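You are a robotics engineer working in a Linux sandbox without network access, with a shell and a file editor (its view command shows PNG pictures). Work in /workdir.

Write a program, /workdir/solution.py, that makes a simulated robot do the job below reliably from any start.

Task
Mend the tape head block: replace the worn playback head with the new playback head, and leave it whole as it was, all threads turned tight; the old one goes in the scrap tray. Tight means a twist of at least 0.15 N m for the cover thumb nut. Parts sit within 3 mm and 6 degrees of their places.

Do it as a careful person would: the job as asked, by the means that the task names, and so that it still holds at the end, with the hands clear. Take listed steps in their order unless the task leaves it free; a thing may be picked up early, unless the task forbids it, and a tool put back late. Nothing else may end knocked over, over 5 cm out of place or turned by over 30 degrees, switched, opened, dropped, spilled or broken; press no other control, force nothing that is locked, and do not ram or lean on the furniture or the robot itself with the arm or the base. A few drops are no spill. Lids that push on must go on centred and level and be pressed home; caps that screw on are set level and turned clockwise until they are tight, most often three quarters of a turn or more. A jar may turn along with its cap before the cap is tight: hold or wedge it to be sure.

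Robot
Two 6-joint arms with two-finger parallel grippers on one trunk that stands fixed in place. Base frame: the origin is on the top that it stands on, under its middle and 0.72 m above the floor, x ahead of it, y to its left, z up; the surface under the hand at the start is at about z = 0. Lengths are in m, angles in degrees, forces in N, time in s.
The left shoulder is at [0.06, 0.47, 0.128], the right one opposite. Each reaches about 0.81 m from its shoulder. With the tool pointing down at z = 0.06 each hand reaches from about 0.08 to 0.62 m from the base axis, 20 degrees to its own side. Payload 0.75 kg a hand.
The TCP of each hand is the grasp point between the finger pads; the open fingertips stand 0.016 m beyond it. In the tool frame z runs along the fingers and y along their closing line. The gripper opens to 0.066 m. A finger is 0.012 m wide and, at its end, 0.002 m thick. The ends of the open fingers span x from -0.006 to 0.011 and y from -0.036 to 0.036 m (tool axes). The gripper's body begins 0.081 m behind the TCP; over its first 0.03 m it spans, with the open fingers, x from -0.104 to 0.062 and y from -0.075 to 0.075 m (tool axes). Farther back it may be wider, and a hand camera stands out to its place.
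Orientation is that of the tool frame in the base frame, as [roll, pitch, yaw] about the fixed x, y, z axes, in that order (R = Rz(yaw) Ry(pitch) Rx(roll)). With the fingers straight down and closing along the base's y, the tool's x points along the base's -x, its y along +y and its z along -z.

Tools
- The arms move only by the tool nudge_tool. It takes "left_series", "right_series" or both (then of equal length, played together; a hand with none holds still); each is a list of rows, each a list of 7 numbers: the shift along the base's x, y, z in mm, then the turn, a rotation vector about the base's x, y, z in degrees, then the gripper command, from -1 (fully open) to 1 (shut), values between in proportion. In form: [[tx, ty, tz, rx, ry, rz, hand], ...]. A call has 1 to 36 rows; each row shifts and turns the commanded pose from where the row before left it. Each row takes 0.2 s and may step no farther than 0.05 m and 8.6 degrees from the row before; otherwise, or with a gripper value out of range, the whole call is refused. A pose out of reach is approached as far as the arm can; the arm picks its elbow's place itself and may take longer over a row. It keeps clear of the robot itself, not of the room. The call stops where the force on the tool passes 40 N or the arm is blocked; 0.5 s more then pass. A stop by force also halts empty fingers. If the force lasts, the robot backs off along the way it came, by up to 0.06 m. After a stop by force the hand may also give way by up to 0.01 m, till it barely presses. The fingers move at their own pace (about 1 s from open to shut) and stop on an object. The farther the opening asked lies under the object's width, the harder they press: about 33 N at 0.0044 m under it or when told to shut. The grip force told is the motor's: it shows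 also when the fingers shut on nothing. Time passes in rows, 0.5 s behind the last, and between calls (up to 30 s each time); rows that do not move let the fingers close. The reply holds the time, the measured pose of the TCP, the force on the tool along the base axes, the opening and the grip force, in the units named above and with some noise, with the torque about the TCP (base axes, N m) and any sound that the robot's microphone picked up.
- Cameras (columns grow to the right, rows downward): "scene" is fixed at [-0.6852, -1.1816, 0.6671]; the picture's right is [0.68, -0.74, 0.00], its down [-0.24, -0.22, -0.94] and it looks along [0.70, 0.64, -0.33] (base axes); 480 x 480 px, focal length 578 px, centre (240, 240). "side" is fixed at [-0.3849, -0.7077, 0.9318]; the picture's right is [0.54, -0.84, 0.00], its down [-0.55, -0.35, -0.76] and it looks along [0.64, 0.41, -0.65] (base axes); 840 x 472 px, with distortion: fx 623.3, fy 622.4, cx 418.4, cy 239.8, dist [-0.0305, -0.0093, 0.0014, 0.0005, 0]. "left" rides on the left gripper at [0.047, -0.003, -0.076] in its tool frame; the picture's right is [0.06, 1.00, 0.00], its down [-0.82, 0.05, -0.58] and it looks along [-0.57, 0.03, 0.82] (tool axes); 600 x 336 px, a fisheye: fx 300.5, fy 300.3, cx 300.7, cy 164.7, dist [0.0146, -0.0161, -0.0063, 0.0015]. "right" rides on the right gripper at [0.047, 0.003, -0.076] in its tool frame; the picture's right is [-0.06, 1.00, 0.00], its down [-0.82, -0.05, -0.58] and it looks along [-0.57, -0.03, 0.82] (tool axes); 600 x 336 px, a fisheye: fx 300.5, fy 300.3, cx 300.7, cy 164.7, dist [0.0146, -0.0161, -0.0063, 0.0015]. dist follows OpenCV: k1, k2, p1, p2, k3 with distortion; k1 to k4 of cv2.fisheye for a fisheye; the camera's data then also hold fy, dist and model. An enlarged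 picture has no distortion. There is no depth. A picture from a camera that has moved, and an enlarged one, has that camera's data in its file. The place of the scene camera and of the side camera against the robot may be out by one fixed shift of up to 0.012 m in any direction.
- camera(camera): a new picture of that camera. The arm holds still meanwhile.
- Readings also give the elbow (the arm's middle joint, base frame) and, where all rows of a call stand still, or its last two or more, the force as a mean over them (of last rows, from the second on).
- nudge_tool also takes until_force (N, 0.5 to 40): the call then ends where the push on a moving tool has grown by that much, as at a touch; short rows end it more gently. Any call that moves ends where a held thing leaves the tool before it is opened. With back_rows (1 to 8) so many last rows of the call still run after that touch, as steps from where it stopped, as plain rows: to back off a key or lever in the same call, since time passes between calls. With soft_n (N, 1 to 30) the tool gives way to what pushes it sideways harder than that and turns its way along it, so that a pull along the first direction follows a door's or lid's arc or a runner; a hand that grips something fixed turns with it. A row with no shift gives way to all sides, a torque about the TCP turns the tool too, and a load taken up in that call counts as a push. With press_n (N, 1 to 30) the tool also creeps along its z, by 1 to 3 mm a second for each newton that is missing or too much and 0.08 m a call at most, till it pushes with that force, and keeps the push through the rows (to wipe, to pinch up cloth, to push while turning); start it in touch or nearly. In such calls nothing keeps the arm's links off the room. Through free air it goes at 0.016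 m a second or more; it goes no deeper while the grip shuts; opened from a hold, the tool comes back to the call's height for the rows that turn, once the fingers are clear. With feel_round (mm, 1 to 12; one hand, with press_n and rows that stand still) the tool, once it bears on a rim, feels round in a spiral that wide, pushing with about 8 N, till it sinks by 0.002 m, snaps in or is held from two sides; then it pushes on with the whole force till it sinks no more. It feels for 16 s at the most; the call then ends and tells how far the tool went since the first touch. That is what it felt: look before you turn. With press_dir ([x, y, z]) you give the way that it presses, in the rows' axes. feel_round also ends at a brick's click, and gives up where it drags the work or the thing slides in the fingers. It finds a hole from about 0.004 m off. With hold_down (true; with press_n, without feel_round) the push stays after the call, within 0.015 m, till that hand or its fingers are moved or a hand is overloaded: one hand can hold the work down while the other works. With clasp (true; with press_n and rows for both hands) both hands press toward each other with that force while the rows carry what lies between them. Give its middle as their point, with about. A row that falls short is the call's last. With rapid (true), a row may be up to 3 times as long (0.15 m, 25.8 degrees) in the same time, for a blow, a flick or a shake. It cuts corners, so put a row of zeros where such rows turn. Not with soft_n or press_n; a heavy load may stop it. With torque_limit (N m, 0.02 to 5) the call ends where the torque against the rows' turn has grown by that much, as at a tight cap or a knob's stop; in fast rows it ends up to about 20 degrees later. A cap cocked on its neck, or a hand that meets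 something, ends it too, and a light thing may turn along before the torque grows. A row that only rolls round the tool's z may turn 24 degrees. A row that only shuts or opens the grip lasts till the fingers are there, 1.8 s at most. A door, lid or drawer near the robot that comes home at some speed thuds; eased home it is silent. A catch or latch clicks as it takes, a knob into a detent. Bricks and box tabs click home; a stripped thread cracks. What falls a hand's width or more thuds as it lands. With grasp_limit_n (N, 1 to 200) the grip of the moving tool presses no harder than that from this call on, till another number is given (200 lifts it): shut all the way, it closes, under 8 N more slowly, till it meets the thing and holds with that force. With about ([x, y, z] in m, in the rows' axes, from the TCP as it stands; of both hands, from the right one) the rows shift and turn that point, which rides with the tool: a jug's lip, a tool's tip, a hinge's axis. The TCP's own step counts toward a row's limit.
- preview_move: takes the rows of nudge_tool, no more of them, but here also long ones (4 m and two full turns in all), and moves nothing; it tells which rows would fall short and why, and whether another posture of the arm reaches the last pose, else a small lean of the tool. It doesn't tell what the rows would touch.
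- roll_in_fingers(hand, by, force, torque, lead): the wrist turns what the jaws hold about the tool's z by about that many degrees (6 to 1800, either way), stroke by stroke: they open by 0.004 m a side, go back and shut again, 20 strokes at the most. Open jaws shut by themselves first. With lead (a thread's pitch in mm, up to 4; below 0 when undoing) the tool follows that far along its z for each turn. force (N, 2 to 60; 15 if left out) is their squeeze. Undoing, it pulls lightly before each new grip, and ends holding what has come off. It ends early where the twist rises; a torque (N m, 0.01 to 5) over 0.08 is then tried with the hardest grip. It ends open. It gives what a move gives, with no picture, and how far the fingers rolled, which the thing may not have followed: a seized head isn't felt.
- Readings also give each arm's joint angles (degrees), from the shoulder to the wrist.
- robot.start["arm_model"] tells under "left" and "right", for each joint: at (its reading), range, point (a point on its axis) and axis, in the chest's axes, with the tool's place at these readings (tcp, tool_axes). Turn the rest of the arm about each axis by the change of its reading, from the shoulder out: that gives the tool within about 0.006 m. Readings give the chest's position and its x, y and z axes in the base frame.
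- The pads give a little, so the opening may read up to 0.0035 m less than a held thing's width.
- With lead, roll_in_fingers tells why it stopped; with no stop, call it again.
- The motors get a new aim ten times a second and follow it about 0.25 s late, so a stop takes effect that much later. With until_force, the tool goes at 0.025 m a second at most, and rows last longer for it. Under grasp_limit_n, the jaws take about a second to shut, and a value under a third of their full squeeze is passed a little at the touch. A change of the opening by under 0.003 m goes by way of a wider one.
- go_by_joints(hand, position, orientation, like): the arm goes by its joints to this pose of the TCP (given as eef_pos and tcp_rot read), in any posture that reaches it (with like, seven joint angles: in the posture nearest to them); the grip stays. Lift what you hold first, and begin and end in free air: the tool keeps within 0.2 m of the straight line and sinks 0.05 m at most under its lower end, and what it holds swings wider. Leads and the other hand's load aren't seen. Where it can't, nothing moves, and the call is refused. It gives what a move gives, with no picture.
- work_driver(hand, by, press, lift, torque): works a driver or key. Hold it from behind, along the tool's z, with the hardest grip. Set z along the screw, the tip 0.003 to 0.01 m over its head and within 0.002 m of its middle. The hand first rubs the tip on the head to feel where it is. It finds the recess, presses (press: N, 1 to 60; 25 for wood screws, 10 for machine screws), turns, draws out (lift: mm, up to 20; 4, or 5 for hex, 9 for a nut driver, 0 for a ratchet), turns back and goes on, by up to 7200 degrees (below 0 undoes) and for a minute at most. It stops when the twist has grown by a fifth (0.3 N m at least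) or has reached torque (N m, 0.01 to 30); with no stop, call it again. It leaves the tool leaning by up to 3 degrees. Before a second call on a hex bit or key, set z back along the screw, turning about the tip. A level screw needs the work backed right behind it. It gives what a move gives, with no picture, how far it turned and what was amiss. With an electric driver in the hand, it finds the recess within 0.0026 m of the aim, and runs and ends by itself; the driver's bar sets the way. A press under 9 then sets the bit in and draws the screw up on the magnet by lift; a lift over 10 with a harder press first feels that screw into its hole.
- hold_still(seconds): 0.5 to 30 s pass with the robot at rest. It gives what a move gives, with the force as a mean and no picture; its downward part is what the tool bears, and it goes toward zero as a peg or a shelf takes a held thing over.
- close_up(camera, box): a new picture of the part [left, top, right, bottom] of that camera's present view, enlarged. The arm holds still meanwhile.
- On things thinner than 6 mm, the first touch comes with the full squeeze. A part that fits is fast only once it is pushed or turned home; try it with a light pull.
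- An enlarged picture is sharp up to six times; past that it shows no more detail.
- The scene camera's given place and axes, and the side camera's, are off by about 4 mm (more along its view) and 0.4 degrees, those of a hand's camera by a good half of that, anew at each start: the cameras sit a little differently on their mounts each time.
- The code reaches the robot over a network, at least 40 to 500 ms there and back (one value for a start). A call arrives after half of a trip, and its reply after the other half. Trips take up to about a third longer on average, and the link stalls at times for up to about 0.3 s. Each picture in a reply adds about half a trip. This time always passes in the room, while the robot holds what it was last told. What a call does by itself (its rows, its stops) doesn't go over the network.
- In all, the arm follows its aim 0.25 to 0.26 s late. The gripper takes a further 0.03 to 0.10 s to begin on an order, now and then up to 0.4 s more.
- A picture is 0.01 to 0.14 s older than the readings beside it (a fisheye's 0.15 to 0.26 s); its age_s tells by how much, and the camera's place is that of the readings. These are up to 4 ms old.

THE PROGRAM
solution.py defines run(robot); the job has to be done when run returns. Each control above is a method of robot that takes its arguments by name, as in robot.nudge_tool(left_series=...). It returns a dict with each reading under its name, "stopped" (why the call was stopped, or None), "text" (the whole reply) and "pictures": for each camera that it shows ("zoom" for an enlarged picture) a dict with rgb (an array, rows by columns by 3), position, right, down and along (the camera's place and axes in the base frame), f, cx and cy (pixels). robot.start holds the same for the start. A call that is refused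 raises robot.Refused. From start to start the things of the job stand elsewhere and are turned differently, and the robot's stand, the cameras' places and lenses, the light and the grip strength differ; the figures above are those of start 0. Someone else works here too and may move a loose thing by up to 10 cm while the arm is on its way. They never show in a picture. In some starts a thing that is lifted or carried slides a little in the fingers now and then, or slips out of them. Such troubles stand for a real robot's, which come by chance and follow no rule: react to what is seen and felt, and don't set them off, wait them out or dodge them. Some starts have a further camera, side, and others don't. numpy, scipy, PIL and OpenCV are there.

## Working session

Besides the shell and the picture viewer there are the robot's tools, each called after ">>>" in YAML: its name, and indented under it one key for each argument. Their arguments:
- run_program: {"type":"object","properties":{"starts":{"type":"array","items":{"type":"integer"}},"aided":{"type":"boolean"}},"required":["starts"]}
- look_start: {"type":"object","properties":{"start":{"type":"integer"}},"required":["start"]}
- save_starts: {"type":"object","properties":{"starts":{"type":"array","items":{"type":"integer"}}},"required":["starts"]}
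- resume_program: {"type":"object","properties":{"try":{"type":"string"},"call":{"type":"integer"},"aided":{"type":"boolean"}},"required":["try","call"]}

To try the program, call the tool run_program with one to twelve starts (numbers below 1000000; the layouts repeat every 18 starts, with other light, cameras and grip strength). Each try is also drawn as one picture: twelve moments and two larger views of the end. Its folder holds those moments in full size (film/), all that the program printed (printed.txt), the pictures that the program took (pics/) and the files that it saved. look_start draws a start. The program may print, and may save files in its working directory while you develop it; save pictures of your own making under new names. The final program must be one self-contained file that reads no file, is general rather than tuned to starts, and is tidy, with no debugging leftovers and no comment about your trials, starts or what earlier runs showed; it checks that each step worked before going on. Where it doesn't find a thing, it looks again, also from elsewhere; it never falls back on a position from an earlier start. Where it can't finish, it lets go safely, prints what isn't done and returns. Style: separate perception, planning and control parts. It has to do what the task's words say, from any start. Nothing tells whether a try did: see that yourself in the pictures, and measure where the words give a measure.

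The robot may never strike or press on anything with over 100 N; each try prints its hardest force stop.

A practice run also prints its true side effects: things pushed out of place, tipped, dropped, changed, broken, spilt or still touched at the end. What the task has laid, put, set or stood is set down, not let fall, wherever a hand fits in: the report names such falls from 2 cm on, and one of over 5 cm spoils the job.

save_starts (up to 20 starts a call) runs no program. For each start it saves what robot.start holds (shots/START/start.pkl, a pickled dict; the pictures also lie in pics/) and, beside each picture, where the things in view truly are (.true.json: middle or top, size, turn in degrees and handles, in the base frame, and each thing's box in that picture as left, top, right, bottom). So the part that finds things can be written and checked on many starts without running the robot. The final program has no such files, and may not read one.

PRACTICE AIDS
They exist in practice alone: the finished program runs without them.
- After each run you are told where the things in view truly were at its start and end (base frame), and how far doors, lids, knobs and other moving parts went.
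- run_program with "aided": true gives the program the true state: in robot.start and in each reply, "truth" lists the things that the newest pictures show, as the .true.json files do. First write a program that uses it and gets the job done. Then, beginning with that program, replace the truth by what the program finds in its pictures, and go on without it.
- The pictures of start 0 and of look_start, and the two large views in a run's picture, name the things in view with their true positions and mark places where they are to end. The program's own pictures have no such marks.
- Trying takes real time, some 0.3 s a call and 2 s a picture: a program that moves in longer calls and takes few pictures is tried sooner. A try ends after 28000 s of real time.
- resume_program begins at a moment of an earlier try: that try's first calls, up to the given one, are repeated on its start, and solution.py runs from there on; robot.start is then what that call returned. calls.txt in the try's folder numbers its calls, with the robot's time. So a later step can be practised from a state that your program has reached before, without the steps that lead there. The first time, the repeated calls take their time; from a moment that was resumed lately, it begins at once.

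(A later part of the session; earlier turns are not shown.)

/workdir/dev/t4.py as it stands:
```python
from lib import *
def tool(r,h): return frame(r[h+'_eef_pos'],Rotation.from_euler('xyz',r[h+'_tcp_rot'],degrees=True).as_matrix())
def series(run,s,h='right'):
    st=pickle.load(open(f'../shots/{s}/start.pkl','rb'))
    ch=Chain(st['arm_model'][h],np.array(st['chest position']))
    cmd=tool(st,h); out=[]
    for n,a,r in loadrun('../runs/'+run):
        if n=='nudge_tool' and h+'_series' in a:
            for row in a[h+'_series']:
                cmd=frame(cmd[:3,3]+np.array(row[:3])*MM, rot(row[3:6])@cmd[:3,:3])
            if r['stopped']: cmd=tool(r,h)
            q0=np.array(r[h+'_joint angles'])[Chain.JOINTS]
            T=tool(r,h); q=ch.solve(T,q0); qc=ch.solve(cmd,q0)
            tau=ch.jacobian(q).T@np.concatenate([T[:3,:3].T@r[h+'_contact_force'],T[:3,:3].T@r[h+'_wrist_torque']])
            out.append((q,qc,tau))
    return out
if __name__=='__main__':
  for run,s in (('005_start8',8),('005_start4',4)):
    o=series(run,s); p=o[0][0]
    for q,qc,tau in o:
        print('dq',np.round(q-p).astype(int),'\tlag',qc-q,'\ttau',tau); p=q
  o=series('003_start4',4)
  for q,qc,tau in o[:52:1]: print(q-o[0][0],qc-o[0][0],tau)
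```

```bash
cd /workdir; cat dev/new/11_arm.py dev/new/12_hands.py
```

```text
# ======================================================================================================================
# Control: the arms
# ======================================================================================================================

FINGERTIPS = flat(0, 0, 12 * MM)


def tolerances(across, along):
    """How far a step may miss, in the tool's frame, given the misses allowed across and along the fingers."""
    return np.concatenate([[across, across, along], np.radians([0.7, 0.7, 0.4]) * max(1, across / (0.5 * MM))])


class Link:
    """The robot's controls, with its newest readings and the sounds that it has heard."""

    def __init__(self, robot):
        self.robot, self.readings, self.sounds = robot, robot.start, ''

    def call(self, control, **arguments):
        try:
            reply = getattr(self.robot, control)(**arguments)
        except self.robot.Refused as refusal:
            raise Trouble(f'{control} was refused: {refusal}')
        if 'left_eef_pos' in reply:
            self.readings = reply
        self.sounds += str(reply.get('heard', ''))
        return reply


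class Arm:
    """Moves one arm to true poses, making up for the sag and the friction of its joints."""
    FRICTION = np.array([0.18, 0.45, 0.48, 0.1, 0.22, 0.15])  # degrees by which a turning joint trails its command
    BINDING = np.array([0.0, 1.5, 0.0, 0.0, 0.0, 0.0])  # degrees more for each metre of the hand's lever
    DROOP = np.array([0.0, -2.7, -1.4, 0.0, 0.0, 0.0])  # degrees of sag for each metre of that lever
    STIFFNESS = np.array([45.0, 230.0, 330.0, 10.0, 70.0, 10.0])  # N m for each radian
    SMALLEST_STEP = np.array([0.07, 0.13, 0.13, 0.05, 0.05, 0.12])
    OPEN = 66 * MM
    OUT_OF_REACH = 'a pose was out of reach'

    def __init__(self, link, limb):
        self.link, self.limb, self.chain, self.side = link, limb, limb.chain, limb.side
        self.aim = self.goal = tool_reading(link.readings, self.side)
        self.opening = self.OPEN
        self.trims = np.zeros((2, 6))  # what each joint has been found to need more, going back and forth

    @property
    def angles(self):
        return self.chain.inverse(tool_reading(self.link.readings, self.side))

    @property
    def pose(self):
        return self.limb.tool(self.angles)

    @property
    def gap(self):
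        return self.link.readings[self.side + '_finger_gap']

    @property
    def twisting(self):
        """The torque with which the last joint rolls the tool."""
        return -tool_reading(self.link.readings, self.side)[:3, 2] @ self.link.readings[self.side + '_wrist_torque']

    def height_over(self, pose):
        return self.pose[2, 3] - pose[2, 3]

    def look(self, wide=False):
        if wide:
            picture = self.link.call('camera', camera=self.side)['pictures'][self.side]
        else:
            picture = self.link.call('close_up', camera=self.side, box=[100, 0, 500, 336])['pictures']['zoom']
        return Look(picture, self.limb, self.angles, self.gap)

    def command_for(self, angles, way=0):
        """The command that holds the joints at these angles, or drives them there the given way (-1, 0, 1)."""
        levers = self.limb.levers(angles)
        lead = self.FRICTION + self.BINDING * np.abs(levers) + (self.trims[1] - self.trims[0]) / 2
        return np.clip(angles + self.DROOP * levers + self.trims.mean(0) + way * lead, *self.chain.limits.T)

    def nudge(self, rows, **options):
        """Plays (shift, turn, opening) rows; gives the reason if they were cut short."""
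        rows = [np.hstack([shift / MM, turn, np.clip(1 - 2 * opening / self.OPEN, -1, 1)]).tolist()
                for shift, turn, opening in rows]
        reply = self.link.call('nudge_tool', **{self.side + '_series': rows}, **options)
        reason = reply['stopped'] or 'out of reach' in reply['text'] and self.OUT_OF_REACH
        if reason:
            self.reset_aim()
        return reason

    def reset_aim(self):
        """Commands the pose at which the arm stands, since the command is not known at the start or after a stop."""
        aim, self.aim = self.chain.forward(self.command_for(self.angles)), tool_reading(self.link.readings, self.side)
        with suppress(Trouble):
            self.link.call('go_by_joints', hand=self.side, position=aim[:3, 3].tolist(),
                           orientation=Rotation.from_matrix(aim[:3, :3]).as_euler('xyz', degrees=True).tolist(),
                           like=self.link.readings[self.side + '_joint angles'])
            self.aim = aim

    def send(self, commands, openings=None, **options):
        """Plays joint commands, each in as few rows as it takes; gives the reason if they were cut short."""
        rows, aim = [], self.aim
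        for command, opening in zip(commands, openings or [self.opening] * len(commands)):
            move = untwist(inv(aim) @ self.chain.forward(command))
            only_rolls = np.linalg.norm(move[:3]) < 0.02 * MM and np.linalg.norm(move[3:5]) < 1e-4
            move[:5] *= not only_rolls
            shift, turn = aim[:3, :3] @ move[:3], np.degrees(aim[:3, :3] @ move[3:])
            count = 1 + int(max(np.linalg.norm(shift) / 0.049, np.linalg.norm(turn) / (23.9 if only_rolls else 8.5)))
            rows += [(shift / count, turn / count, opening)] * count
            aim = frame(aim[:3, 3] + shift, rot(turn) @ aim[:3, :3])
        for first in range(0, len(rows), 36):
            reason = self.nudge(rows[first:first + 36], **options)
            if reason:
                return reason
        self.aim = aim
        return None

    def follow(self, track):
        """Goes through true joint angles, one set a row; gives the reason if it was cut short."""
        commands, previous, way = [], self.angles, np.zeros(6)
        for angles in map(self.limb.readings_for, track):
            way = np.where(np.abs(angles - previous) > 0.02, np.sign(angles - previous), way)
            commands.append(self.command_for(angles, way))
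            previous = angles
        return self.send(commands + [commands[-1], self.command_for(previous)])

    def line_to(self, pose, pace):
        """True joint angles along the straight way to a pose, as far as the joints allow."""
        start = self.pose
        distance, angle = apart(start, pose)
        shares = np.linspace(0, 1, int(max(distance / pace, angle / 6)) + 2)
        track = self.chain.inverse(np.array([start @ twist(untwist(inv(start) @ pose) * share) for share in shares]))
        allowed = (self.chain.leeway(track[1:]).min(1) > 0) & (np.abs(np.diff(track, axis=0)).max(1) < 30)
        return track[1:][:np.cumprod(allowed).sum()] if allowed[0] else track[:1]

    def swing(self, track):
        """Goes along a planned track in free air."""
        self.goal, self.trims = self.chain.forward(track[-1]), self.trims / 2
        self._check(self.follow(track), 0.02)

    def slide(self, pose, pace=6 * MM):
        """Goes straight to a pose nearby."""
        self.goal = pose
        self._check(self.follow(self.line_to(pose, pace)), 0.012)

    def retreat(self, pose):
        """Goes straight toward a pose nearby, as far as it can."""
        self.follow(self.line_to(within_reach(self.chain, pose), 8 * MM))

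    def _check(self, reason, tolerance):
        distance, angle = apart(self.pose, self.goal)
        if reason not in (None, self.OUT_OF_REACH) or distance > tolerance or angle > 8:
            raise Trouble(reason or f'the {self.side} arm fell short by {distance:.3f} m and {angle:.0f} degrees')

    def _edge(self, pose, tip, scale, push=0.0):
        """One small step of a tip on the tool, in which the wrist makes up for what the big joints would miss.

        Gives the joint angles aimed at, the way that each joint was driven, and the reason if it was cut short.
        """
        angles = self.angles
        miss = untwist(inv(self.pose @ tip) @ pose @ tip) / scale
        slopes = np.radians(adjoint(inv(tip)) @ self.chain.jacobian(angles)) / scale[:, None]
        active = np.ones(6, bool)
        for joints in (slice(0, 3), slice(0, 6), slice(0, 0)):
            step = np.linalg.lstsq(slopes * active, miss, rcond=None)[0]
            active[joints] &= np.abs(step[joints]) > self.SMALLEST_STEP[joints]
        way, goal = np.sign(step) * active, angles + step
        driven = self.command_for(goal, way) + np.degrees(push * self.limb.levers(angles) / self.STIFFNESS)
        return goal, way, self.send([driven] * 3 + [self.command_for(goal)] * 2)

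    def settle(self, pose, across, along, tip=FINGERTIPS, tries=8):
        """Edges the joints on till the tool rests at a pose, learning how far each of them trails its command."""
        stretch = 1 / np.sin(np.radians(min(self.angles[2], 90))) ** 2
        self.goal, scale = pose, tolerances(across, along * stretch)
        for _ in range(tries):
            miss = untwist(inv(self.pose @ tip) @ pose @ tip) / scale
            if max(np.linalg.norm(miss[:2]), np.abs(miss[2:]).max()) < 1:
                return
            goal, way, reason = self._edge(pose, tip, scale)
            self._check(reason, 0.012)
            short = 0.45 * np.clip(goal - self.angles, -0.5, 0.5)
            self.trims = np.clip(self.trims + short * [way < 0, way > 0], -0.6, 0.6)

    def descend(self, pose, tip, push=0.0):
        """Steps straight down to a pose, or till something bears the tool, pressing that much harder than lightly."""
        give = np.sum(self.limb.levers(self.angles) ** 2 / self.STIFFNESS)
        step, stalls, way = np.clip(6 * give, 2.5 * MM, 6 * MM), 0, 0
        while stalls < 2 and self.height_over(pose) > -2 * MM:
            height = self.height_over(pose)
            _, way, reason = self._edge(raised(pose, height - step), tip, tolerances(0.4 * MM, 1.5 * MM), push)
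            if reason or push and height - self.height_over(pose) < step:
                break
            stalls = stalls + 1 + (height < 2 * MM) if height - self.height_over(pose) < step / 3 else 0
        self.send([self.command_for(self.angles, way / 2)])

    def feel_round(self):
        """Lets the tool feel round for a way down from the rim that it bears on."""
        still = [(np.zeros(3), np.zeros(3), self.opening)] * 3
        if not self.nudge(still, press_n=8, feel_round=3, press_dir=[0, 0, -1]):
            self.reset_aim()

    def set_fingers(self, opening, **options):
        """Opens or shuts the fingers and waits for them."""
        self.opening = opening
        self.nudge([(np.zeros(3), np.zeros(3), opening)], **options)

    def roll(self, turn):
        """Turns the last joint alone, the others staying as they were commanded."""
        reason = self.send([self.chain.inverse(self.aim) + [0, 0, 0, 0, 0, turn]])
        if reason:
            raise Trouble(reason)

    def strokes(self, turn, count, squeeze):
        """Turns what lies between the fingers by strokes of the last joint, coming back open each time."""
        rolls = np.linspace(0, turn, int(abs(turn) / 23.5) + 2)
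        commands = list(self.chain.inverse(self.aim) + np.outer(rolls, np.eye(6)[5]))
        openings = ([0.0] * len(rolls) + [self.opening] * len(rolls)) * count + [self.opening] * 3
        commands = (commands + commands[::-1]) * count + commands[:1] * 3
        self.goal = self.pose
        self._check(self.send(commands, openings, grasp_limit_n=squeeze), 0.012)
class Hands:
    """Both arms: one works, with or without a part in its fingers, while the other waits out of the way."""

    def __init__(self, link, bench, planner):
        self.bench, self.planner = bench, planner
        self.arms = {limb: Arm(link, limb) for limb in planner.limbs}
        self.arm, self.part, self.width = None, None, None

    @staticmethod
    def waiting_pose(arm):
        return hand_pose(arm.chain.shoulder * [1, 0.96, 0] + [0.2, 0, 0.33], 0)

    def withdraw(self):
        """Draws both arms in, and only then swings them aside, so that they cannot meet."""
        for arm in self.arms.values():
            arm.reset_aim()
        for kept in ([0, 5], []):
            for arm in self.arms.values():
                goal = arm.chain.inverse(self.waiting_pose(arm))
                goal[kept] = arm.angles[kept]
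                arm.swing(paced(arm.chain, joint_line(arm.chain, [arm.angles, goal])))

    def use(self, limb):
        if self.arm is not self.arms[limb]:
            self.park()
            self.arm = self.arms[limb]
        return self.arm

    def park(self):
        if self.arm:
            self.go(self.waiting_pose(self.arm))
            self.arm = None

    def go(self, pose):
        """Takes the working hand to a pose through free air."""
        points = hand_points(max(self.arm.gap, self.arm.opening))
        if self.part:
            points = np.vstack([points, apply(self.in_hand, outline_points(self.part.shape))])
        self.arm.swing(self.planner.route(self.arm.limb, self.arm.pose, pose, points))

    def postures(self):
        """For each arm its joint angles and the cost of turning to it."""
        return {limb: (arm.angles, 0 if self.arm in (arm, None) else 4) for limb, arm in self.arms.items()}

    @property
    def in_hand(self):
        """The held part's pose in the tool's frame."""
        return self.bench.world['held']

    @property
    def held_pose(self):
        return self.arm.pose @ self.in_hand

    @property
    def tip(self):
        """The foot of the held part, as a point on the tool."""
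        return frame(self.in_hand[:3, 3])

    def hold(self):
        return (self.arm.limb, Grip(inv(self.in_hand), self.width)) if self.part else None

    def close_on(self, part, grip):
        """Shuts the fingers, which centre the part and set it square between them."""
        shift = untwist(inv(self.arm.pose) @ self.bench.pose(part) @ grip.pose) * [1, 0, 1, 0, 1, 0]
        self.arm.set_fingers(0, grasp_limit_n=30)
        if abs(self.arm.gap - grip.width) > 3.5 * MM:
            gap = self.arm.gap
            self.arm.set_fingers(grip.width + 10 * MM)
            raise Trouble(f'the fingers closed to {gap:.4f} m instead of on the {part.name}')
        pose = twist(shift) @ inv(grip.pose)
        self.bench.world.declare('held', pose, spread((0.8, 0.3, 0.8), (0.5, 1.5, 1.0), inv(pose)))
        self.part, self.width = part, grip.width
        self.bench.mark(part, 'held')

    def still_holding(self):
        """Tells whether a part is in the fingers, and gives it up as lost if it has left them."""
        if self.part and self.arm.gap < max(self.width - 5 * MM, self.width / 2):
            self.bench.lose(self.part, self.held_pose)
            self.part = None
        return self.part is not None

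    def check_hold(self):
        part = self.part
        if not self.still_holding():
            raise Trouble(f'the {part.name} has slipped out of the fingers')

    def lower(self, tool, push=0.0):
        """Lowers the held part toward a pose of the tool till it bears on something; gives its height over that."""
        self.arm.descend(tool, self.tip, push)
        self.check_hold()
        return self.arm.height_over(tool)

    def let_go(self, clearance):
        """Opens the fingers by that much and draws them back."""
        self.arm.set_fingers(self.width + clearance)
        self.part = None
        self.back_off()

    def back_off(self):
        self.arm.retreat(drawn_back(self.arm.pose, 0.035))
```

```bash
cd /workdir; cat dev/new/13_eyes.py
```

```text
# ======================================================================================================================
# Control: looking
# ======================================================================================================================

class Eyes:
    """Moves the cameras to find things, and keeps the bench up to date with what they show."""
    LOOKOUTS = ((0.22, 0.2, 0), (0.2, 0.27, -55), (0.24, 0.3, 40))  # x, y and heading of the left hand

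    def __init__(self, bench, terrain, planner, hands):
        self.bench, self.terrain, self.planner, self.hands = bench, terrain, planner, hands
        self.world = bench.world
        self.outlook = []

    def survey(self, lookout):
        """Takes wide pictures of the whole table with both cameras."""
        x, y, heading = lookout
        self.outlook = []
        for limb in self.planner.limbs:
            arm, side = self.hands.use(limb), np.sign(limb.chain.shoulder[1])
            arm.opening = arm.OPEN
            for lean in (-26, -2, 22):
                self.hands.go(hand_pose((x, side * y, 0.3), side * heading, lean))
                self.outlook.append(arm.look(wide=True))
            if limb.table_colour is None:
                limb.table_colour = commonest_colour(self.outlook[-3:])

    def look_at(self, spot, distance, taken=(), limb=None):
        """Takes a picture of a spot from another side than the looks taken so far."""
        postures = {key: value for key, value in self.hands.postures().items() if limb in (None, key)}
        limb, pose = self.planner.viewpoint(spot, distance, taken, postures)
        arm = self.hands.use(limb)
        arm.opening = arm.OPEN
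        self.hands.go(pose)
        return arm.look()

    def calibrate(self, limb):
        """Measures where a camera sits from the fingers in its pictures, and its arm's errors from the block."""
        block, taken = self.bench.block, []
        for _ in range(2):
            look = self.look_at(apply(self.bench.pose(block), 0.04 * UP), 0.2, taken, limb)
            guess, covariance = self.world.expect(limb.sight_of_fingers)
            look.blocked[:] = False
            fit = search(look, finger_shape(look.gap), guess, 2 * covariance + spread(0.3, 0.02))
            if fit.support > 0.5:
                self.world.learn(limb.sight_of_fingers, Fit(fit.pose, fit.covariance + spread(0.2, 0.05)))
            look.block_fingers(inv(self.world[limb.mount]), look.gap)
            self.confirm(block, look)
            taken.append(look)

    def _follow(self, look, name, shape, model, slacks, sure, gain, screens=()):
        """Updates a pose by a fit near where it is expected, giving it more slack till the fit is sure.

        A fit with more slack counts only if it gains that much support. Tells whether the picture shows the shape.
        """
        guess, covariance = self.world.expect(model)
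        best, needed = Fit(guess, covariance), None
        for slack in slacks:
            fit = search(look, shape, guess, 2 * (covariance + slack) + spread(0.5, 0.2), screens)
            if needed is None or fit.support * min(1, fit.length / (best.length + 1)) > best.support + gain:
                best, needed = fit, slack
            if best.support > sure:
                break
        if best.support > 0.7 * sure:
            self.world.loosen(name, needed)
            self.world.learn(model, best)
            return True
        return False

    def _screens(self, look, thing):
        """The shapes that may hide a thing, with their poses in the camera's frame."""
        screens = [(other.shape, inv(look.camera) @ self.bench.pose(other))
                   for other in self.bench.standing() if other is not thing]
        if self.hands.part:
            screens.append((self.hands.part.shape, inv(self.world[look.limb.mount]) @ self.hands.in_hand))
        return screens

    def track(self, thing, look):
        """Updates a thing's pose from a picture; tells whether the picture shows it about where it was."""
        look.limb.moved_to(look.angles)
        turn = 100 * MM / thing.size.max()
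        level = frame(axes=self.world[thing.name][:3, :3].T)
        slacks = [spread((shift, shift, 0), (0, 0, shift * turn / 1.5), level) for shift in (0.3, 5)]
        model = look.limb.sight_of(thing.name, look.angles)
        sure = 0.66 if thing is self.bench.block else 0.52
        return self._follow(look, thing.name, thing.shape, model, slacks, sure, 0.05, self._screens(look, thing))

    def confirm(self, thing, look):
        if not self.track(thing, look):
            self.bench.lose(thing, self.world[thing.name])
            raise Trouble(f'the {thing.name} is not where it was')

    def review(self, part):
        """Looks whether a loose part is still in its place, and else leaves it to be searched for when it is needed."""
        pose = self.bench.pose(part)
        with suppress(OutOfSight):
            if self.track(part, self.look_at(apply(pose, part.middle), 0.16)):
                return
        self.terrain.occupy(pose[:3, 3])
        self.bench.lose(part, pose)

    def see_held(self, look):
        """Updates the held part's pose, which may have slid in the fingers."""
        self.hands.check_hold()
        pads = inv(self.hands.in_hand) @ PADS
        slacks = [spread((sideways, 0.05, down), (0.1, tilt, 0.1), pads)
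                  for sideways, down, tilt in ((0.15, 0.15, 0.4), (0.7, 4, 1), (3.5, 3.5, 6))]
        self._follow(look, 'held', self.hands.part.shape, look.limb.sight_of_held('held'), slacks, 0.58, 0.24)

    def shows_bare(self, look, part, pose):
        """Whether the picture shows nothing but table where the held part is to lie."""
        corners = apply(pose, part.shape.corners)
        steps = [np.arange(low - 8 * MM, high + 8 * MM, 3 * MM) for low, high in zip(corners.min(0), corners.max(0))]
        points = plane_grid(*steps[:2], 0.0)
        edges, shown = look.at(look.outlines(), points)
        near = part.shape.hides(apply(inv(pose), pose[:3, 3] + UP), apply(inv(pose), points.reshape(-1, 3)), 8 * MM)
        into_part = inv(self.hands.held_pose)
        hidden = part.shape.hides(apply(into_part, look.camera[:3, 3]), apply(into_part, points.reshape(-1, 3)), 4 * MM)
        return np.sum((shown & (edges > 0.5)).ravel() & near & ~hidden) < 12

    def seating(self, part, expected, doubt):
        """A part's pose against its seat, as pictures from two sides show it; None if it is not there.

        The doubt is that in the height, in millimetres, of the pose at which it is expected.
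        """
        bench, taken, supports = self.bench, [], []
        others = bench.block_without(part)
        self.world.declare('seating', part.seat @ expected, spread((1, 1, doubt), (1.5, 1.5, 3)))
        for _ in range(2):
            spot = apply(bench.pose(bench.block) @ self.world['seating'], UP * part.size[2] / 2)
            look = self.look_at(spot, 0.15, taken)
            self.confirm(bench.block, look)
            block = inv(look.camera) @ bench.pose(bench.block)

            def model(values):
                return block @ values['seating'], {'seating': np.eye(6)}
            guess, covariance = self.world.expect(model)
            fit = search(look, part.shape, guess, covariance + spread(0.4, 0.3), [(others, block)])
            self.world.learn(model, Fit(fit.pose, fit.covariance + spread(0.2, 0.2)))
            supports.append(fit.support)
            taken.append(look)
        return inv(part.seat) @ self.world['seating'] if np.mean(supports) > 0.4 else None

    def find(self, thing):
        """Looks for a lost thing: where it was last, round about there, and then all over the table."""
        examine, tried = self._examine_cover if thing is self.bench.cover else self._examine, []
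        for spot in self._leads(thing, tried):
            with suppress(OutOfSight):
                if all(np.linalg.norm(spot - other) > 0.015 for other in tried) and examine(thing, spot):
                    return
            tried.append(spot)
        raise Trouble(f'the {thing.name} was not found')

    def _floors(self, thing, spot, radius):
        """The heights of the broad level surfaces near a spot that the thing may lie on."""
        bench, floors = self.bench, [0.0]
        if thing in bench.parts and np.linalg.norm((spot - bench.pose(bench.block)[:3, 3])[:2]) < radius + 0.12:
            floors += [0.016] + [0.062] * (bench.cover.state == 'seated')
        return floors

    def _sweep(self, look, thing, centre, radius, avoided=()):
        heights = self.terrain.known([thing])

        def allowed(points):
            gaps = [np.linalg.norm(points - spot, axis=2) > 0.015 for spot in avoided]
            return np.all([np.abs(heights[self.terrain.cells(points)] - centre[2]) < 0.012, *gaps], 0)
        return Sweep(look, thing, centre, radius, allowed).best_places(thing.lies())

    def _leads(self, thing, tried):
        """Spots, on the surface under it, where the thing may be."""
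        if thing.last_seen is not None:
            last = apply(thing.last_seen, thing.middle) * [1, 1, 0]
            if thing.lowest(thing.last_seen) < 0.008 or thing is self.bench.cover:
                yield last
            yield from self._leads_round(thing, last, tried, 3)
        for index, lookout in enumerate(self.LOOKOUTS):
            if index or thing.last_seen is not None:
                self.survey(lookout)
            for rank, spot in enumerate(self.terrain.leads(thing, self.outlook)[:3] * [1, 1, 0]):
                yield spot
                if rank == 0:
                    yield from self._leads_round(thing, spot, tried, 2)

    def _leads_round(self, thing, centre, tried, count):
        """The likeliest spot round a centre, in each of so many looks."""
        taken = []
        with suppress(OutOfSight):
            for _ in range(count):
                taken.append(self.look_at(centre, 0.26, taken))
                found = []
                for floor in self._floors(thing, centre, 0.14):
                    scores, poses = self._sweep(taken[-1], thing, centre + floor * UP, 0.14, tried)
                    found.append((scores.max(), apply(poses[scores.argmax()], thing.middle) * [1, 1, 0] + floor * UP))
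                score, spot = max(found, key=lambda pair: pair[0])
                if score > 0.012:
                    yield spot

    def _examine(self, thing, spot):
        """Looks at a spot from three sides, and takes the thing's pose from the pictures if they show it there."""
        size, lies = thing.size.max(), thing.lies()
        looks, scores, poses = [], [], []

        def fitted(look, pose):
            prior = spread((3, 3, 7), (3.5, 3.5, 4), frame(thing.middle, pose[:3, :3].T))
            return search(look, thing.shape, inv(look.camera) @ pose, prior, self._screens(look, thing))

        for _ in range(3):
            looks.append(self.look_at(spot + UP * thing.size[2] / 2, 0.13 + 0.55 * size, looks))
            swept = self._sweep(looks[-1], thing, spot, 0.025 + 0.45 * size)
            scores.append(swept[0])
            poses.append(swept[1])
            best = poses[-1][scores[-1].argmax()]
            if len(looks) == 1 and fitted(looks[0], best).support < 0.3:
                return False
            spot = np.append(apply(best, thing.middle)[:2], spot[2])
        total, rivals = np.sum(scores, 0), []
        for index in np.argsort(-total):
            distinct = all(apart(lies[index], lies[other])[1] > 40 for other in rivals)
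            if distinct and len(rivals) < 4 and (not rivals or total[index] > 0.6 * total.max()):
                rivals.append(index)
        fits = {index: [fitted(look, pose[index]) for look, pose in zip(looks, poses)] for index in rivals}
        index = max(rivals, key=lambda index: sum(fit.evidence for fit in fits[index]) + 200 * total[index])
        if thing.colour and thing is not self.bench.block and max(
                look.colour_share(thing, fit.pose) for look, fit in zip(looks, fits[index])) < 0.25:
            return False
        return self._adopt(thing, looks, fits[index], [pose[index] for pose in poses], spot[2])

    def _examine_cover(self, cover, spot):
        """The same for the cover, which is long enough to lie aslant on other things."""
        looks, spot = [], np.append(spot[:2], 0.025)
        for _ in range(3):
            looks.append(self.look_at(spot, 0.24, looks))
            agreement, pose = fit_colour(looks, cover.colour, cover_probes(), spot)
            if agreement < 0.1:
                return False
            spot = pose[:3, 3]
        sides = [pose, pose @ frame(4.4 * MM * UP, rot((180, 0, 0)))]
        fits = [[search(look, cover.shape, inv(look.camera) @ side, spread(3, (5, 2, 2)), self._screens(look, cover))
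                 for look in looks] for side in sides]
        up = np.argmax([sum(fit.evidence for fit in row) for row in fits])
        return self._adopt(cover, looks, fits[up], [sides[up]] * len(looks), 0.0)

    def _adopt(self, thing, looks, fits, poses, floor):
        """Takes in a thing that was found; the looks together tell whether it lies on the floor or on something."""
        if np.median([fit.support for fit in fits]) < 0.4:
            return False
        first = int(np.argmax([fit.support for fit in fits]))
        pose, small = poses[first], thing in self.bench.parts
        level = frame(axes=pose[:3, :3].T)
        tilt = 4 if pose[2, 2] < 0.9 or thing is self.bench.cover else 0.5 if small else 0.05
        self.world.declare(thing.name, pose, spread((20, 20, 7 if small else 0.3), (tilt, tilt, 8), level))
        looks[first].limb.moved_to(looks[first].angles)
        self.world.learn(looks[first].limb.sight_of(thing.name, looks[first].angles), fits[first])
        if not any([self.track(thing, look) for look in looks if look is not looks[first]]):
            return False
        sunk = floor - thing.lowest(self.world[thing.name])
        if small and sunk > -4 * MM:
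            on_floor = Fit(raised(self.world[thing.name], sunk), spread((100, 100, 0.3), 30, level))
            self.world.learn(lambda values: (values[thing.name], {thing.name: np.eye(6)}), on_floor)
        middle = apply(self.world[thing.name], thing.middle)
        if thing.size.max() < 0.05 and self.terrain.known([thing])[self.terrain.cells(middle)] > middle[2]:
            return False
        self.bench.mark(thing, 'loose')
        self.terrain.explain(thing)
        return True
```

```bash
cd /workdir; cat dev/new/14_job.py; cat dev/harness.py
```

```text
# ======================================================================================================================
# Control: the job
# ======================================================================================================================

class Job:
    """The steps of the repair. Each checks its result, and is begun anew from what is then known if it fails."""
    TRIES = 8
    STROKE = 164.0
    TIGHT = 0.2  # N m beyond the wrist's friction, with a margin over what the nuts need
    TIGHT_ENOUGH = 0.26  # N m at which to stop turning

    def __init__(self, robot):
        self.link, self.bench = Link(robot), Bench()
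        limbs = [Limb(side, robot.start, self.bench.world) for side in ('left', 'right')]
        self.terrain = Terrain(self.bench, [limb.chain.shoulder for limb in limbs])
        self.planner = Planner(self.bench, self.terrain, limbs)
        self.hands = Hands(self.link, self.bench, self.planner)
        self.eyes = Eyes(self.bench, self.terrain, self.planner, self.hands)

    def steps(self):
        bench = self.bench
        steps = [('clear the view', self.hands.withdraw), ('find the head block', self.find_block)]
        steps += [(f'find the {thing.name}', self.locate, thing) for thing in (bench.tray, bench.new)]
        steps += [(f'take off the {part.name}', self.take_off, part)
                  for part in (*bench.nuts, bench.cover, bench.shield)]
        steps += [('put the worn head in the scrap tray', self.scrap, bench.worn)]
        steps += [(f'fit the {part.name}', self.put_on, part) for part in (bench.new, bench.shield, bench.cover)]
        return steps + [(f'tighten the {nut.name}', self.screw_on, nut) for nut in bench.nuts]

    def run(self, steps):
        for index, (name, step, *arguments) in enumerate(steps):
            if not self.attempt(name, step, *arguments):
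                print('Not done: ' + '; '.join(name for name, *_ in steps[index:]) + '.')
                break
        else:
            print('The head block is mended.')
        if not self.attempt('free the hands', self.free_hands):
            self.attempt('let go', self.let_go_here)
        self.attempt('clear the hands', self.hands.park)

    def attempt(self, name, step, *arguments):
        for failures in range(self.TRIES):
            try:
                if failures:
                    self.recover()
                step(*arguments)
                return True
            except Trouble as trouble:
                print(f'Could not {name} yet: {trouble}.')
        return False

    def recover(self):
        """Gets the working hand into free air, and makes the planner shy of the pose at which it failed."""
        arm = self.hands.arm
        if arm:
            self.planner.failures.append((arm.side, arm.goal))
            if self.hands.still_holding():
                arm.retreat(raised(arm.pose, self.hands.part.depth + 0.01))
            else:
                arm.set_fingers(max(arm.opening, arm.gap + 6 * MM))
                self.hands.back_off()

    def find_block(self):
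        """Surveys the table, finds the block and calibrates both arms on it."""
        self.eyes.survey(self.eyes.LOOKOUTS[0])
        outlook = self.eyes.outlook
        self.terrain.chart(outlook)
        self.locate(self.bench.block)
        for limb in sorted(self.planner.limbs, key=lambda limb: limb is not self.hands.arm.limb):
            self.eyes.calibrate(limb)
        self.terrain.chart(outlook)

    def locate(self, *things):
        """Finds those of the things that are lost, and looks after what a part may have struck as it fell."""
        for thing in things:
            if thing.state != 'lost':
                continue
            self.free_hands()
            if thing not in self.bench.parts:
                self.eyes.find(thing)
            elif not self.dropped_on_seat(thing):
                self.eyes.find(thing)
                for other in self.bench.in_way_of(thing):
                    self.eyes.review(other)

    def dropped_on_seat(self, part):
        """Tells whether a small part that was lost over its seat has dropped back onto it."""
        if part.last_seen is None or part is self.bench.cover:
            return False
        place = inv(self.bench.pose(self.bench.block) @ part.seat) @ part.last_seen
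        if np.linalg.norm(place[:2, 3]) > 0.012:
            return False
        offset = self.eyes.seating(part, flat(0, 0, min(part.depth / 2, 5 * MM)), 5)
        if offset is not None:
            self.bench.mark(part, 'seated', offset)
        return offset is not None

    def free_hands(self):
        if self.hands.arm and self.hands.still_holding():
            self.carry(self.hands.part, self.planner.aside, self.set_down)

    def let_go_here(self):
        """Lowers the held part onto whatever is under it, as there is no better place for it."""
        if self.hands.still_holding():
            self.hands.lower(raised(self.hands.arm.pose, -self.hands.held_pose[2, 3]))
            self.hands.let_go(14 * MM)

    def carry(self, part, goals, finish):
        """Brings a part to one of the goals for it, setting it down on the way where a new grip is needed."""
        for _ in range(4):
            if part.state != 'held':
                self.locate(part, self.bench.block)
                move = self.planner.next_move(part, self.bench.pose(part), goals(part))
                self.pick(part, move.limb, move.grip)
            move = self.planner.next_move(part, self.hands.held_pose, goals(part), self.hands.hold())
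            if move.final:
                return finish(part, move.pose)
            self.set_down(part, move.pose)
        raise Trouble(f'the {part.name} gets no nearer to its place')

    def reach_for(self, part, limb, tool, opening):
        """Brings the open fingers round a part, to a pose of the tool in its frame, looking twice on the way."""
        bench, arm = self.bench, self.hands.use(limb)
        landmark = bench.block if part.state == 'seated' else part

        def aim(distance):
            return drawn_back(bench.pose(part) @ tool, distance)
        farthest = next((distance for distance in (0.06, 0.05, 0.04)
                         if np.isfinite(self.planner.strain(limb, aim(distance)))), 0.035)
        arm.opening = arm.OPEN
        self.hands.go(aim(farthest))
        self.eyes.confirm(landmark, arm.look())
        arm.opening = opening
        arm.slide(aim(0.022), 12 * MM)
        self.eyes.confirm(landmark, arm.look())
        arm.settle(aim(0.02), across=0.8 * MM, along=2 * MM)
        arm.slide(aim(0))
        arm.settle(aim(0), across=1.2 * MM, along=1.5 * MM, tries=3)
        return arm

    def pick(self, part, limb, grip):
        seated = part.state == 'seated'
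        lift = part.depth - part.rise + 0.012 if seated else 0.022
        arm = self.reach_for(part, limb, grip.pose, grip.width + (8.5 if seated else 14) * MM)
        self.hands.close_on(part, grip)
        arm.slide(raised(arm.pose, lift))
        self.eyes.see_held(arm.look())

    def set_down(self, part, pose, carrier=None):
        """Lays the held part at a pose on the table, or in the carrier, which may have moved since it was seen."""
        bench, hands, arm = self.bench, self.hands, self.hands.arm
        place = inv(bench.pose(carrier)) @ pose if carrier else pose

        def tool(height):
            return raised(bench.pose(carrier) @ place if carrier else place, height) @ inv(hands.in_hand)
        hands.go(within_reach(arm.chain, tool(0.035)))
        look = arm.look()
        self.eyes.see_held(look)
        if carrier:
            self.eyes.confirm(carrier, look)
        elif not self.eyes.shows_bare(look, part, pose):
            self.terrain.occupy(pose[:3, 3])
            raise Trouble(f'something lies where the {part.name} was to go')
        arm.slide(tool(0.008), 9 * MM)
        if hands.lower(tool(0)) > 6 * MM:
            self.terrain.occupy(pose[:3, 3])
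            raise Trouble(f'the {part.name} met something above the table')
        pose = flat(*(hands.held_pose - pose)[:2, 3]) @ pose
        bench.world.declare(part.name, pose, spread((1.5, 1.5, 0.3), (0.3, 0.3, 2), frame(axes=pose[:3, :3].T)))
        if hands.hold()[1].from_above:
            bench.mark(part, 'loose')
        else:
            bench.lose(part, pose)
        hands.let_go(14 * MM)

    def ready(self, part):
        """Finds a part and the block; a cover that has fallen onto its handle is rocked till it can be pinched."""
        for _ in range(5):
            self.locate(part, self.bench.block)
            if part is not self.bench.cover or part.state != 'loose':
                return
            pose = self.bench.pose(part)
            if pose[2, 2] > 0 or self.planner.pinching(part, pose[None])[0] < 3 * self.planner.HANDLING:
                return
            self.rock(part)

    def rock(self, cover):
        """Presses down one long edge of the cover, or carries it to where that can be done."""
        press = self.planner.rocking(cover)
        if press is None:
            return self.carry(cover, self.planner.for_rocking, self.set_down)
        arm = self.reach_for(cover, press[0], press[1].pose, 0)
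        self.bench.lose(cover, self.bench.pose(cover))
        arm.descend(raised(arm.pose, -0.015), FINGERTIPS)
        arm.retreat(raised(arm.pose, 0.05))

    def take_off(self, part):
        self.ready(part)
        if part in self.bench.nuts and part.state == 'seated':
            self.unscrew(part)
        self.carry(part, self.planner.aside, self.set_down)

    def scrap(self, part):
        tray = self.bench.tray
        self.locate(self.bench.block, tray, part)
        if not self.lies_in(part, tray):
            self.carry(part, self.planner.in_tray, lambda part, pose: self.set_down(part, pose, tray))
            self.bench.lose(part, self.bench.world[part.name])
            self.locate(part)
            if not self.lies_in(part, tray):
                raise Trouble(f'the {part.name} lies beside the tray')

    def lies_in(self, part, tray):
        if part.state != 'loose':
            return False
        corners = apply(inv(self.bench.pose(tray)) @ self.bench.pose(part), part.shape.corners)
        return np.all(np.abs(corners[:, :2]) < tray.size[:2] / 2)

    def put_on(self, part, rest=0.0):
        """Puts a part on its seat, where it comes to rest that far above it."""
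        def sits():
            distance, angle = apart(flat(0, 0, np.clip(part.rise, 0, rest)), part.offset)
            return part.state == 'seated' and distance < 2.8 * MM and (angle < 6 or part in self.bench.nuts)
        self.ready(part)
        if part.state == 'seated':
            self.check_seating(part)
        if not sits():
            self.carry(part, self.planner.on_seat, lambda part, pose: self.insert(part, pose, rest))
            self.check_seating(part)
            if not sits():
                raise Trouble(f'the {part.name} does not sit right')

    def check_seating(self, part):
        offset = self.eyes.seating(part, part.offset, 3)
        if offset is None:
            self.bench.lose(part, self.bench.pose(part))
            raise Trouble(f'the {part.name} is not on its seat')
        self.bench.mark(part, 'seated', offset)

    def insert(self, part, pose, rest):
        """Lines the held part up over its seat, by pictures that show both, and presses it home."""
        bench, hands, arm = self.bench, self.hands, self.hands.arm
        place = raised(inv(bench.pose(bench.block)) @ pose, rest)
        entry = part.depth - rest

        def tool(height):
            return raised(bench.pose(bench.block) @ place, height) @ inv(hands.in_hand)
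        for move, height in ((hands.go, 0.015), (arm.slide, 0.003)):
            move(tool(entry + height))
            look = arm.look()
            self.eyes.see_held(look)
            self.eyes.confirm(bench.block, look)
        arm.settle(tool(entry + 0.003), across=0.35 * MM, along=1.5 * MM, tip=hands.tip)
        height = self.press_home(tool(0), snaps=part is bench.new)
        if height > 3.5 * MM:
            raise Trouble(f'the {part.name} sticks {height:.3f} m above its seat')
        bench.mark(part, 'seated', flat(0, 0, rest))
        hands.let_go(8.5 * MM)

    def press_home(self, tool, snaps):
        """Lowers the held part till it is home, pressing harder and feeling round if need be; gives its height."""
        arm, self.link.sounds = self.hands.arm, ''
        for feel, push in ((False, 0), (False, 7), (True, 0), (False, 14)):
            if feel:
                arm.feel_round()
                tool = raised(arm.pose, -arm.height_over(tool))
            height = self.hands.lower(tool, push)
            if (push and 'snap' in self.link.sounds) if snaps else height < 2.5 * MM:
                break
        return height

    def turn(self, nut, way, rounds, squeeze):
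        """Turns a nut, clockwise if the way is 1, in rounds of four strokes, following it along its thread."""
        limb, tool = self.planner.turning(nut, way * self.STROKE)
        arm = self.reach_for(nut, limb, tool, 0.03)
        for _ in range(rounds):
            arm.strokes(way * self.STROKE, 4, squeeze)
            self.bench.mark(nut, 'seated', flat(0, 0, np.clip(nut.rise - way * 1.6 * MM, 0, THREAD)))
            self.eyes.confirm(self.bench.block, arm.look())
            arm.settle(self.bench.pose(nut) @ tool, across=0.7 * MM, along=1.5 * MM, tries=5)
        return arm

    def unscrew(self, nut):
        if nut.rise < THREAD - 2 * MM:
            self.turn(nut, -1, 2 + int((THREAD - nut.rise) / (1.6 * MM)), 200)
            self.hands.back_off()
            self.check_seating(nut)
            if nut.rise < THREAD - 2 * MM:
                raise Trouble(f'the {nut.name} has not come up its thread')

    def screw_on(self, nut):
        self.put_on(nut, THREAD)
        arm = self.turn(nut, 1, min(1 + int(nut.rise / (1.6 * MM)), 4), 10)
        torque = 0.0
        for _ in range(4):
            if torque < self.TIGHT:
                torque = self.tighten(arm)
        self.hands.back_off()
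        self.check_seating(nut)
        if torque < self.TIGHT or nut.rise > 2.5 * MM:
            raise Trouble(f'the {nut.name} took {torque:.2f} N m and stands {nut.rise:.4f} m above the cover')
        print(f'The {nut.name} is tight: {torque:.2f} N m.')

    def tighten(self, arm):
        """One slow stroke with the hardest grip; gives the highest torque that the nut took."""
        frictions = []
        for _ in range(3):
            arm.roll(3)
            frictions.append(arm.twisting)
        arm.set_fingers(0, grasp_limit_n=200)
        turned, torques = 9, [0.0]
        while turned < self.STROKE - 5 and torques[-1] < self.TIGHT_ENOUGH:
            arm.roll(5)
            turned += 5
            torques.append(arm.twisting - np.mean(frictions))
        arm.set_fingers(0.03)
        arm.roll(-turned)
        return max(torques)


def run(robot):
    job = Job(robot)
    job.run(job.steps())
import pickle, time, sys, types, traceback, builtins
RESUME=None
STEPS=None
DROPS={}
np.set_printoptions(precision=1, suppress=True, linewidth=200)
_G=globals(); _LOG=[]; _EV=open('events.txt','a',buffering=1); _J=[None]; _N0=[0]; _TRUTH={}; _FITS=[]
class _Pk(pickle.Pickler):
    def persistent_id(s,o):
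        if isinstance(o,type) and _G.get(o.__name__) is o and o.__module__==_G['__name__']: return o.__name__
        if isinstance(o,_Rec): return '_robot'
class _Un(pickle.Unpickler):
    def persistent_load(s,k): return _G[k]
def _ev(*a):
    t=_J[0].link.readings['time'] if _J[0] else 0
    builtins.print(f'#{_N0[0]+len(_LOG)} t{t:.0f}',*a,file=_EV)
def print(*a):
    _ev('**',*a); builtins.print(f'#{_N0[0]+len(_LOG)}',*[str(x)[:200] for x in a])
class _Rec:
    def __init__(s,r): s.r=r; s.start=r.start; s.Refused=r.Refused
    def __getattr__(s,name):
        def f(**k):
            r=getattr(s.r,name)(**k)
            _LOG.append((name,k,{a:(b if a!='pictures' else {c:{e:f for e,f in d.items() if e!='rgb'} for c,d in b.items()}) for a,b in r.items()}))
            heard=[x for x in r['text'].splitlines() if x.startswith('heard')]
            heard+=[x for x in r['text'].splitlines() if 'out of reach' in x]
            if heard or r.get('stopped'): _ev('  !',heard,r.get('stopped'))
            return r
        return f
def _p(T): return f"{T[:3,3]*1000} yaw{np.degrees(np.arctan2(T[1,0],T[0,0])):.0f} up{T[2,2]:.2f}"
def _wrap(cls,name,after=None,before=None):
    f=getattr(cls,name)
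    def g(s,*a,**k):
        if before: before(s,*a,**k)
        t=time.process_time(); r=f(s,*a,**k)
        if after: after(s,r,time.process_time()-t,*a,**k)
        return r
    setattr(cls,name,g)
_search=search; _last=[]
def search(view,shape,guess,prior,screens=()):
    f=_search(view,shape,guess,prior,screens); _last.append((f,untwist(inv(guess)@f.pose)))
    _FITS.append((_N0[0]+len(_LOG),getattr(view,'n',0),len(shape.edges),guess,f.pose,f.support,Trace(view,shape,guess,screens).pixels.astype(np.float32),Trace(view,shape,f.pose,screens).pixels.astype(np.float32),prior)); return f
def _fits():
    o=' '.join(f"{f.support:.2f}/{f.length:.0f}"+(f"{e[:3]*1000}{np.degrees(e[3:])}" if len(_last)<3 else '') for f,e in _last); _last.clear(); return o
def _num(s,r,t,*a,**k): r.n=_N0[0]+len(_LOG)
_wrap(Arm,'look',_num)
_wrap(Eyes,'_follow',lambda s,r,t,look,name,*a,**k:_ev('  see',name,look.limb.side[0],r,_fits(),_p(s.world[name])),lambda s,*a,**k:_last and _ev('  fits',_fits()))
_wrap(Eyes,'_examine',lambda s,r,t,th,spot:_ev(' examine',th.name,spot*1000,r,_fits(),r and _p(s.world[th.name]),f'cpu{t:.0f}'))
_wrap(Eyes,'seating',lambda s,r,t,p,*a:_ev(' seating',p.name,_fits(),r is not None and untwist(r)*[1000,1000,1000,57.3,57.3,57.3]))
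_wrap(Eyes,'calibrate',lambda s,r,t,l:_ev(' calibrated',l.side,np.degrees(s.world[l.joints]),s.world[l.mount][:3,3]*1000))
_wrap(Look,'colour_share',lambda s,r,t,*a:_ev('  colour',round(float(r),2)))
_wrap(Planner,'next_move',lambda s,r,t,p,*a:_ev(' plan',p.name,r.limb.side,'final' if r.final else 'halt',_p(r.pose),'grip z',r.grip.pose[:3,2],'q',r.limb.chain.inverse(r.pose@r.grip.pose).round(),f'cpu{t:.1f}'))
def _set(s,r,t,pose,*a,**k):
    e=untwist(inv(s.pose)@pose); _ev('  settle',len(_LOG)-s._n,e[:3]*1000,np.degrees(e[3:]))
_wrap(Arm,'settle',_set,lambda s,*a,**k:setattr(s,'_n',len(_LOG)))
def _de(s,r,t,pose,tip,push=0):
    P=[inv(pose@tip)@s.limb.tool(s.chain.inverse(tool_reading(x[2],s.side)))@tip for x in _LOG[s._n-2:] if 'time' in x[2]][-(len(_LOG)-s._n+1):-1]
    _ev('  descend',push,' '.join('%.1f,%.1f,%.1f'%tuple(p[:3,3]*[1000,1000,-1000]) for p in P),'F',[round(x[2][s.side+'_contact_force'][2]) for x in _LOG[s._n:]])
_wrap(Arm,'descend',_de,lambda s,*a,**k:setattr(s,'_n',len(_LOG)))
_wrap(Eyes,'shows_bare',lambda s,r,t,*a:r or _ev('  not bare'))
_wrap(Arm,'feel_round',lambda s,r,t:_ev('  feel',[x for x in _LOG[-2][2]['text'].splitlines() if 'touch' in x]))
_wrap(Arm,'swing',lambda s,r,t,tr:_ev('  swing',s.side[0],len(tr),'top %.0f'%max(s.chain.forward(q)[2,3]*1000 for q in tr),'miss',(s.pose-s.chain.forward(tr[-1]))[:3,3]*1000))
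_wrap(Hands,'close_on',lambda s,r,t,p,g:_ev(' closed',p.name,s.arm.gap,s.arm.link.readings[s.arm.side+'_grasp_force']))
def _tq(s,r,t,arm): _ev(' tighten',np.round([-tool_reading(x[2],arm.side)[:3,2]@x[2][arm.side+'_wrist_torque']*100 for x in _LOG[s._n:] if 'left_eef_pos' in x[2]]).astype(int).tolist(),'->%.2f'%r)
_wrap(Job,'tighten',_tq,lambda s,*a:setattr(s,'_n',len(_LOG)))
_wrap(Eyes,'_examine_cover',lambda s,r,t,th,spot:_ev(' examine',th.name,spot*1000,r,_fits(),r and _p(s.world[th.name]),r and Rotation.from_matrix(s.world[th.name][:3,:3]).as_euler('xyz',degrees=True),f'cpu{t:.0f}'))
_wrap(Eyes,'review',lambda s,r,t,p:_ev(' review',p.name,p.state))
_fc=fit_colour
def fit_colour(*a):
    s,p=_fc(*a); _ev('  bycolour %.2f'%s,p[:3,3]*1000,Rotation.from_matrix(p[:3,:3]).as_euler('xyz',degrees=True)); return s,p
_swing=Arm.swing; _rng=[]; _dropped={}
def _dropping(s,track):
    h=_J[0].hands
    if not _rng: _rng.append(np.random.default_rng(int(time.time()*1e6)%2**32))
    if h.part and s is h.arm:
        key=h.part.name.split()[-1]; p,most=DROPS.get(key,(0,0))
        if _dropped.get((key,_STEP[0]),0)<most and _rng[0].random()<p:
            _dropped[key,_STEP[0]]=_dropped.get((key,_STEP[0]),0)+1
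            k=int(_rng[0].integers(0,len(track))); send=s.send; s.goal=s.chain.forward(track[-1])
            s.send=lambda c,**o: send(c,[0.0 if i<k else h.width+0.008 for i in range(len(c))])
            s.follow(track[:k+2]); del s.send
            s.set_fingers(0); raise Trouble(f'TEST DROP {h.part.name} row {k} of {len(track)} at {_p(h.held_pose)}')
    return _swing(s,track)
Arm.swing=_dropping; _STEP=['']
def _dump():
    pickle.dump(_LOG,open('log.pkl','wb')); pickle.dump(_FITS,open('fits.pkl','wb'))
def _ck(s,name,*a):
    n=_N0[0]+len(_LOG); _ev('STEP',name,f'cpu{time.process_time():.0f}'); keep=s.eyes.outlook; _STEP[0]=name
    if name not in ('clear the view','find the head block','free the hands','clear the hands'):
        if not name.startswith('find'): s.eyes.outlook=[]
        _Pk(open(f'ck_{n}.pkl','wb')).dump((n,name,s)); s.eyes.outlook=keep
    _dump()
_wrap(Job,'attempt',None,_ck)
def run(robot):
    _G['_robot']=_Rec(robot)
    try:
        if RESUME:
            _N0[0],name,job=_Un(open(RESUME,'rb')).load(); steps=job.steps(); steps=steps[[s[0] for s in steps].index(name):]
        else:
            job=Job(_robot); steps=job.steps()
        _J[0]=job
        job.run(steps[:STEPS])
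    except Exception:
        _ev(traceback.format_exc()); builtins.print(traceback.format_exc()[-900:])
    finally: _dump()
```

```bash
cd /workdir; cat /tmp/t4.py; cat dev/vz.py; cat dev/sumrun.py; cat dev/ev.sh
```

```text
# replays _examine on recorded pictures
import sys; sys.path.insert(0,'/workdir/dev')
from ck import *
import nlib
def replay(run,ns,name,spot,ckn=None):
    run='/workdir/runs/'+run; D=run_data(run); job=ck(run,ckn or ns[0]); fresh=Bench(); b=job.bench
    for a,c in zip(b.parts,fresh.parts): a.shape,a.rests,a.grips=c.shape,c.rests,c.grips
    thing=b.nuts[0] if name=='nut' else getattr(b,name); b.lose(thing,None)
    looks=iter([look_of(run,n,job,D) for n in ns]); job.eyes.look_at=lambda *a,**k: next(looks)
    out=[]; s0=nlib.search
    def s(*a,**k): f=s0(*a,**k); out.append(f'{f.support:.2f}/{f.length:.0f}'); return f
    nlib.search=s
    try: r=(job.eyes._examine_cover if name=='cover' else job.eyes._examine)(thing,np.array(spot)/1000)
    except StopIteration: r='more'
    nlib.search=s0
    p=b.world[thing.name] if r is True else np.eye(4)
    print(run[-12:],ns,r,(p[:3,3]*1000).round(1),p[2,:3],' '.join(out)); return job
if __name__=='__main__':
    replay('030_start3',[103,105,107],'nut',[467,-116,0])
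    replay('030_start3',[623,625,628],'nut',[337,9,0]) if 0 else 0
    replay('030_start3',[636,638,640],'nut',[334.6,7,0])
    replay('030_start116',[597,599,601],'nut',[241,-12.5,0])
    replay('030_start116',[832,834,836],'nut',[162,-305,0])
    replay('030_start3',[888,890,892],'nut',[230,-205,16])
    replay('030_start14',[96],'nut',[191.7,-73.2,0])
    replay('030_start14',[146,148,150],'nut',[328,-252,0])
    for a in (('030_start9',[177,179,181],'cover',[204,-170,0]),('030_start10',[168,170,172],'cover',[215,30,0]),('029_start116',[167,169,171],'cover',[252,-107,0])):
        job=replay(*a); c=job.bench.cover; t=time.time(); print(job.planner.pinching(c,job.bench.pose(c)[None]), (lambda r:r and (r[0].side,r[1].pose[:3,3]))(job.planner.rocking(c)),time.time()-t)
# vz.py out.png half scale run:call[:k] ... : crops round a fit, plain and with the fit drawn
import sys; sys.path.insert(0,'/workdir/dev')
from rl import *
out,half,scale=sys.argv[1],int(sys.argv[2]),float(sys.argv[3]); ims=[]; D={}
for a in sys.argv[4:]:
    run,n,*k=a.split(':'); n=int(n); L,F,file=D.setdefault(run,None) or run_data('/workdir/runs/'+run); D[run]=(L,F,file)
    fs=[x for x in F if x[1]==n and len(x[7])]
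    if not fs: print("no fit",a); continue
    f=fs[int(k[0])] if k else max(fs,key=lambda x:x[5])
    im=np.pad(np.array(Image.open(file[n]).convert('RGB')),((half,half),(half,half),(0,0))); P=f[7]; c=np.rint(P.mean(0)).astype(int)
    im=cv2.resize(im[c[1]:c[1]+2*half,c[0]:c[0]+2*half],None,fx=scale,fy=scale,interpolation=cv2.INTER_CUBIC)
    im=(255*(im/255)**0.75).astype(np.uint8)
    for p in P:
        q=((p-c+half+0.5)*scale-0.5)*16; cv2.circle(im,(int(q[0]),int(q[1])),9,(255,0,0),-1,cv2.LINE_AA,4)
    cv2.putText(im,f'{run[4:]} {n} {f[5]:.2f}',(4,14),0,0.45,(255,255,0),1); ims.append(im)
tile(ims,out,max(1,1600//ims[0].shape[1]))
import sys,re,glob,pickle,collections,numpy as np
for run in sorted(sum((glob.glob(f'/workdir/runs/{a}_*') for a in sys.argv[1:]),[])):
    ev=open(run+'/events.txt').read(); L=pickle.load(open(run+'/log.pkl','rb'))
    snd=collections.Counter(re.findall(r'heard: ([^\']*)',ev))
    F=sorted(((round(float(np.linalg.norm(r[s+'_contact_force']))),i+1) for i,(n,k,r) in enumerate(L) if 'time' in r for s in ('left','right')),reverse=True)[:2]
    feel=re.findall(r'#(\d+) t\d+ +feel',ev); halts=len(re.findall(r' halt ',ev))//2; miss=len(re.findall(r'examine.*\] False',ev))
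    seat=[(m[0][:9],[float(x) for x in m[1].split()]) for m in re.findall(r'seating (\w+ ?\w*) .*\[([^\]]*)\]\n',ev)][2:]
    worst=max(((round(float(np.linalg.norm(v[:3])),1),n) for n,v in seat),default=None)
    oor=len(re.findall('out of reach, app',ev))
    print(run.split('/')[-1],dict(snd),'F',F,'feel',feel,'halts',halts,'falselead',miss,'oor',oor,'seat',worst,re.findall(r'cpu(\d+)\n',ev)[-1])
#!/bin/bash
# ev.sh run from to [width]
awk -v a=$2 -v b=$3 '{n=substr($1,2)+0; if (n>=a && n<=b) print}' /workdir/runs/$1/events.txt | sed 's/  */ /g;s/\[ /[/g;s/-0\. /0 /g;s/-0\.\]/0]/g' | cut -c1-${4:-200}
```

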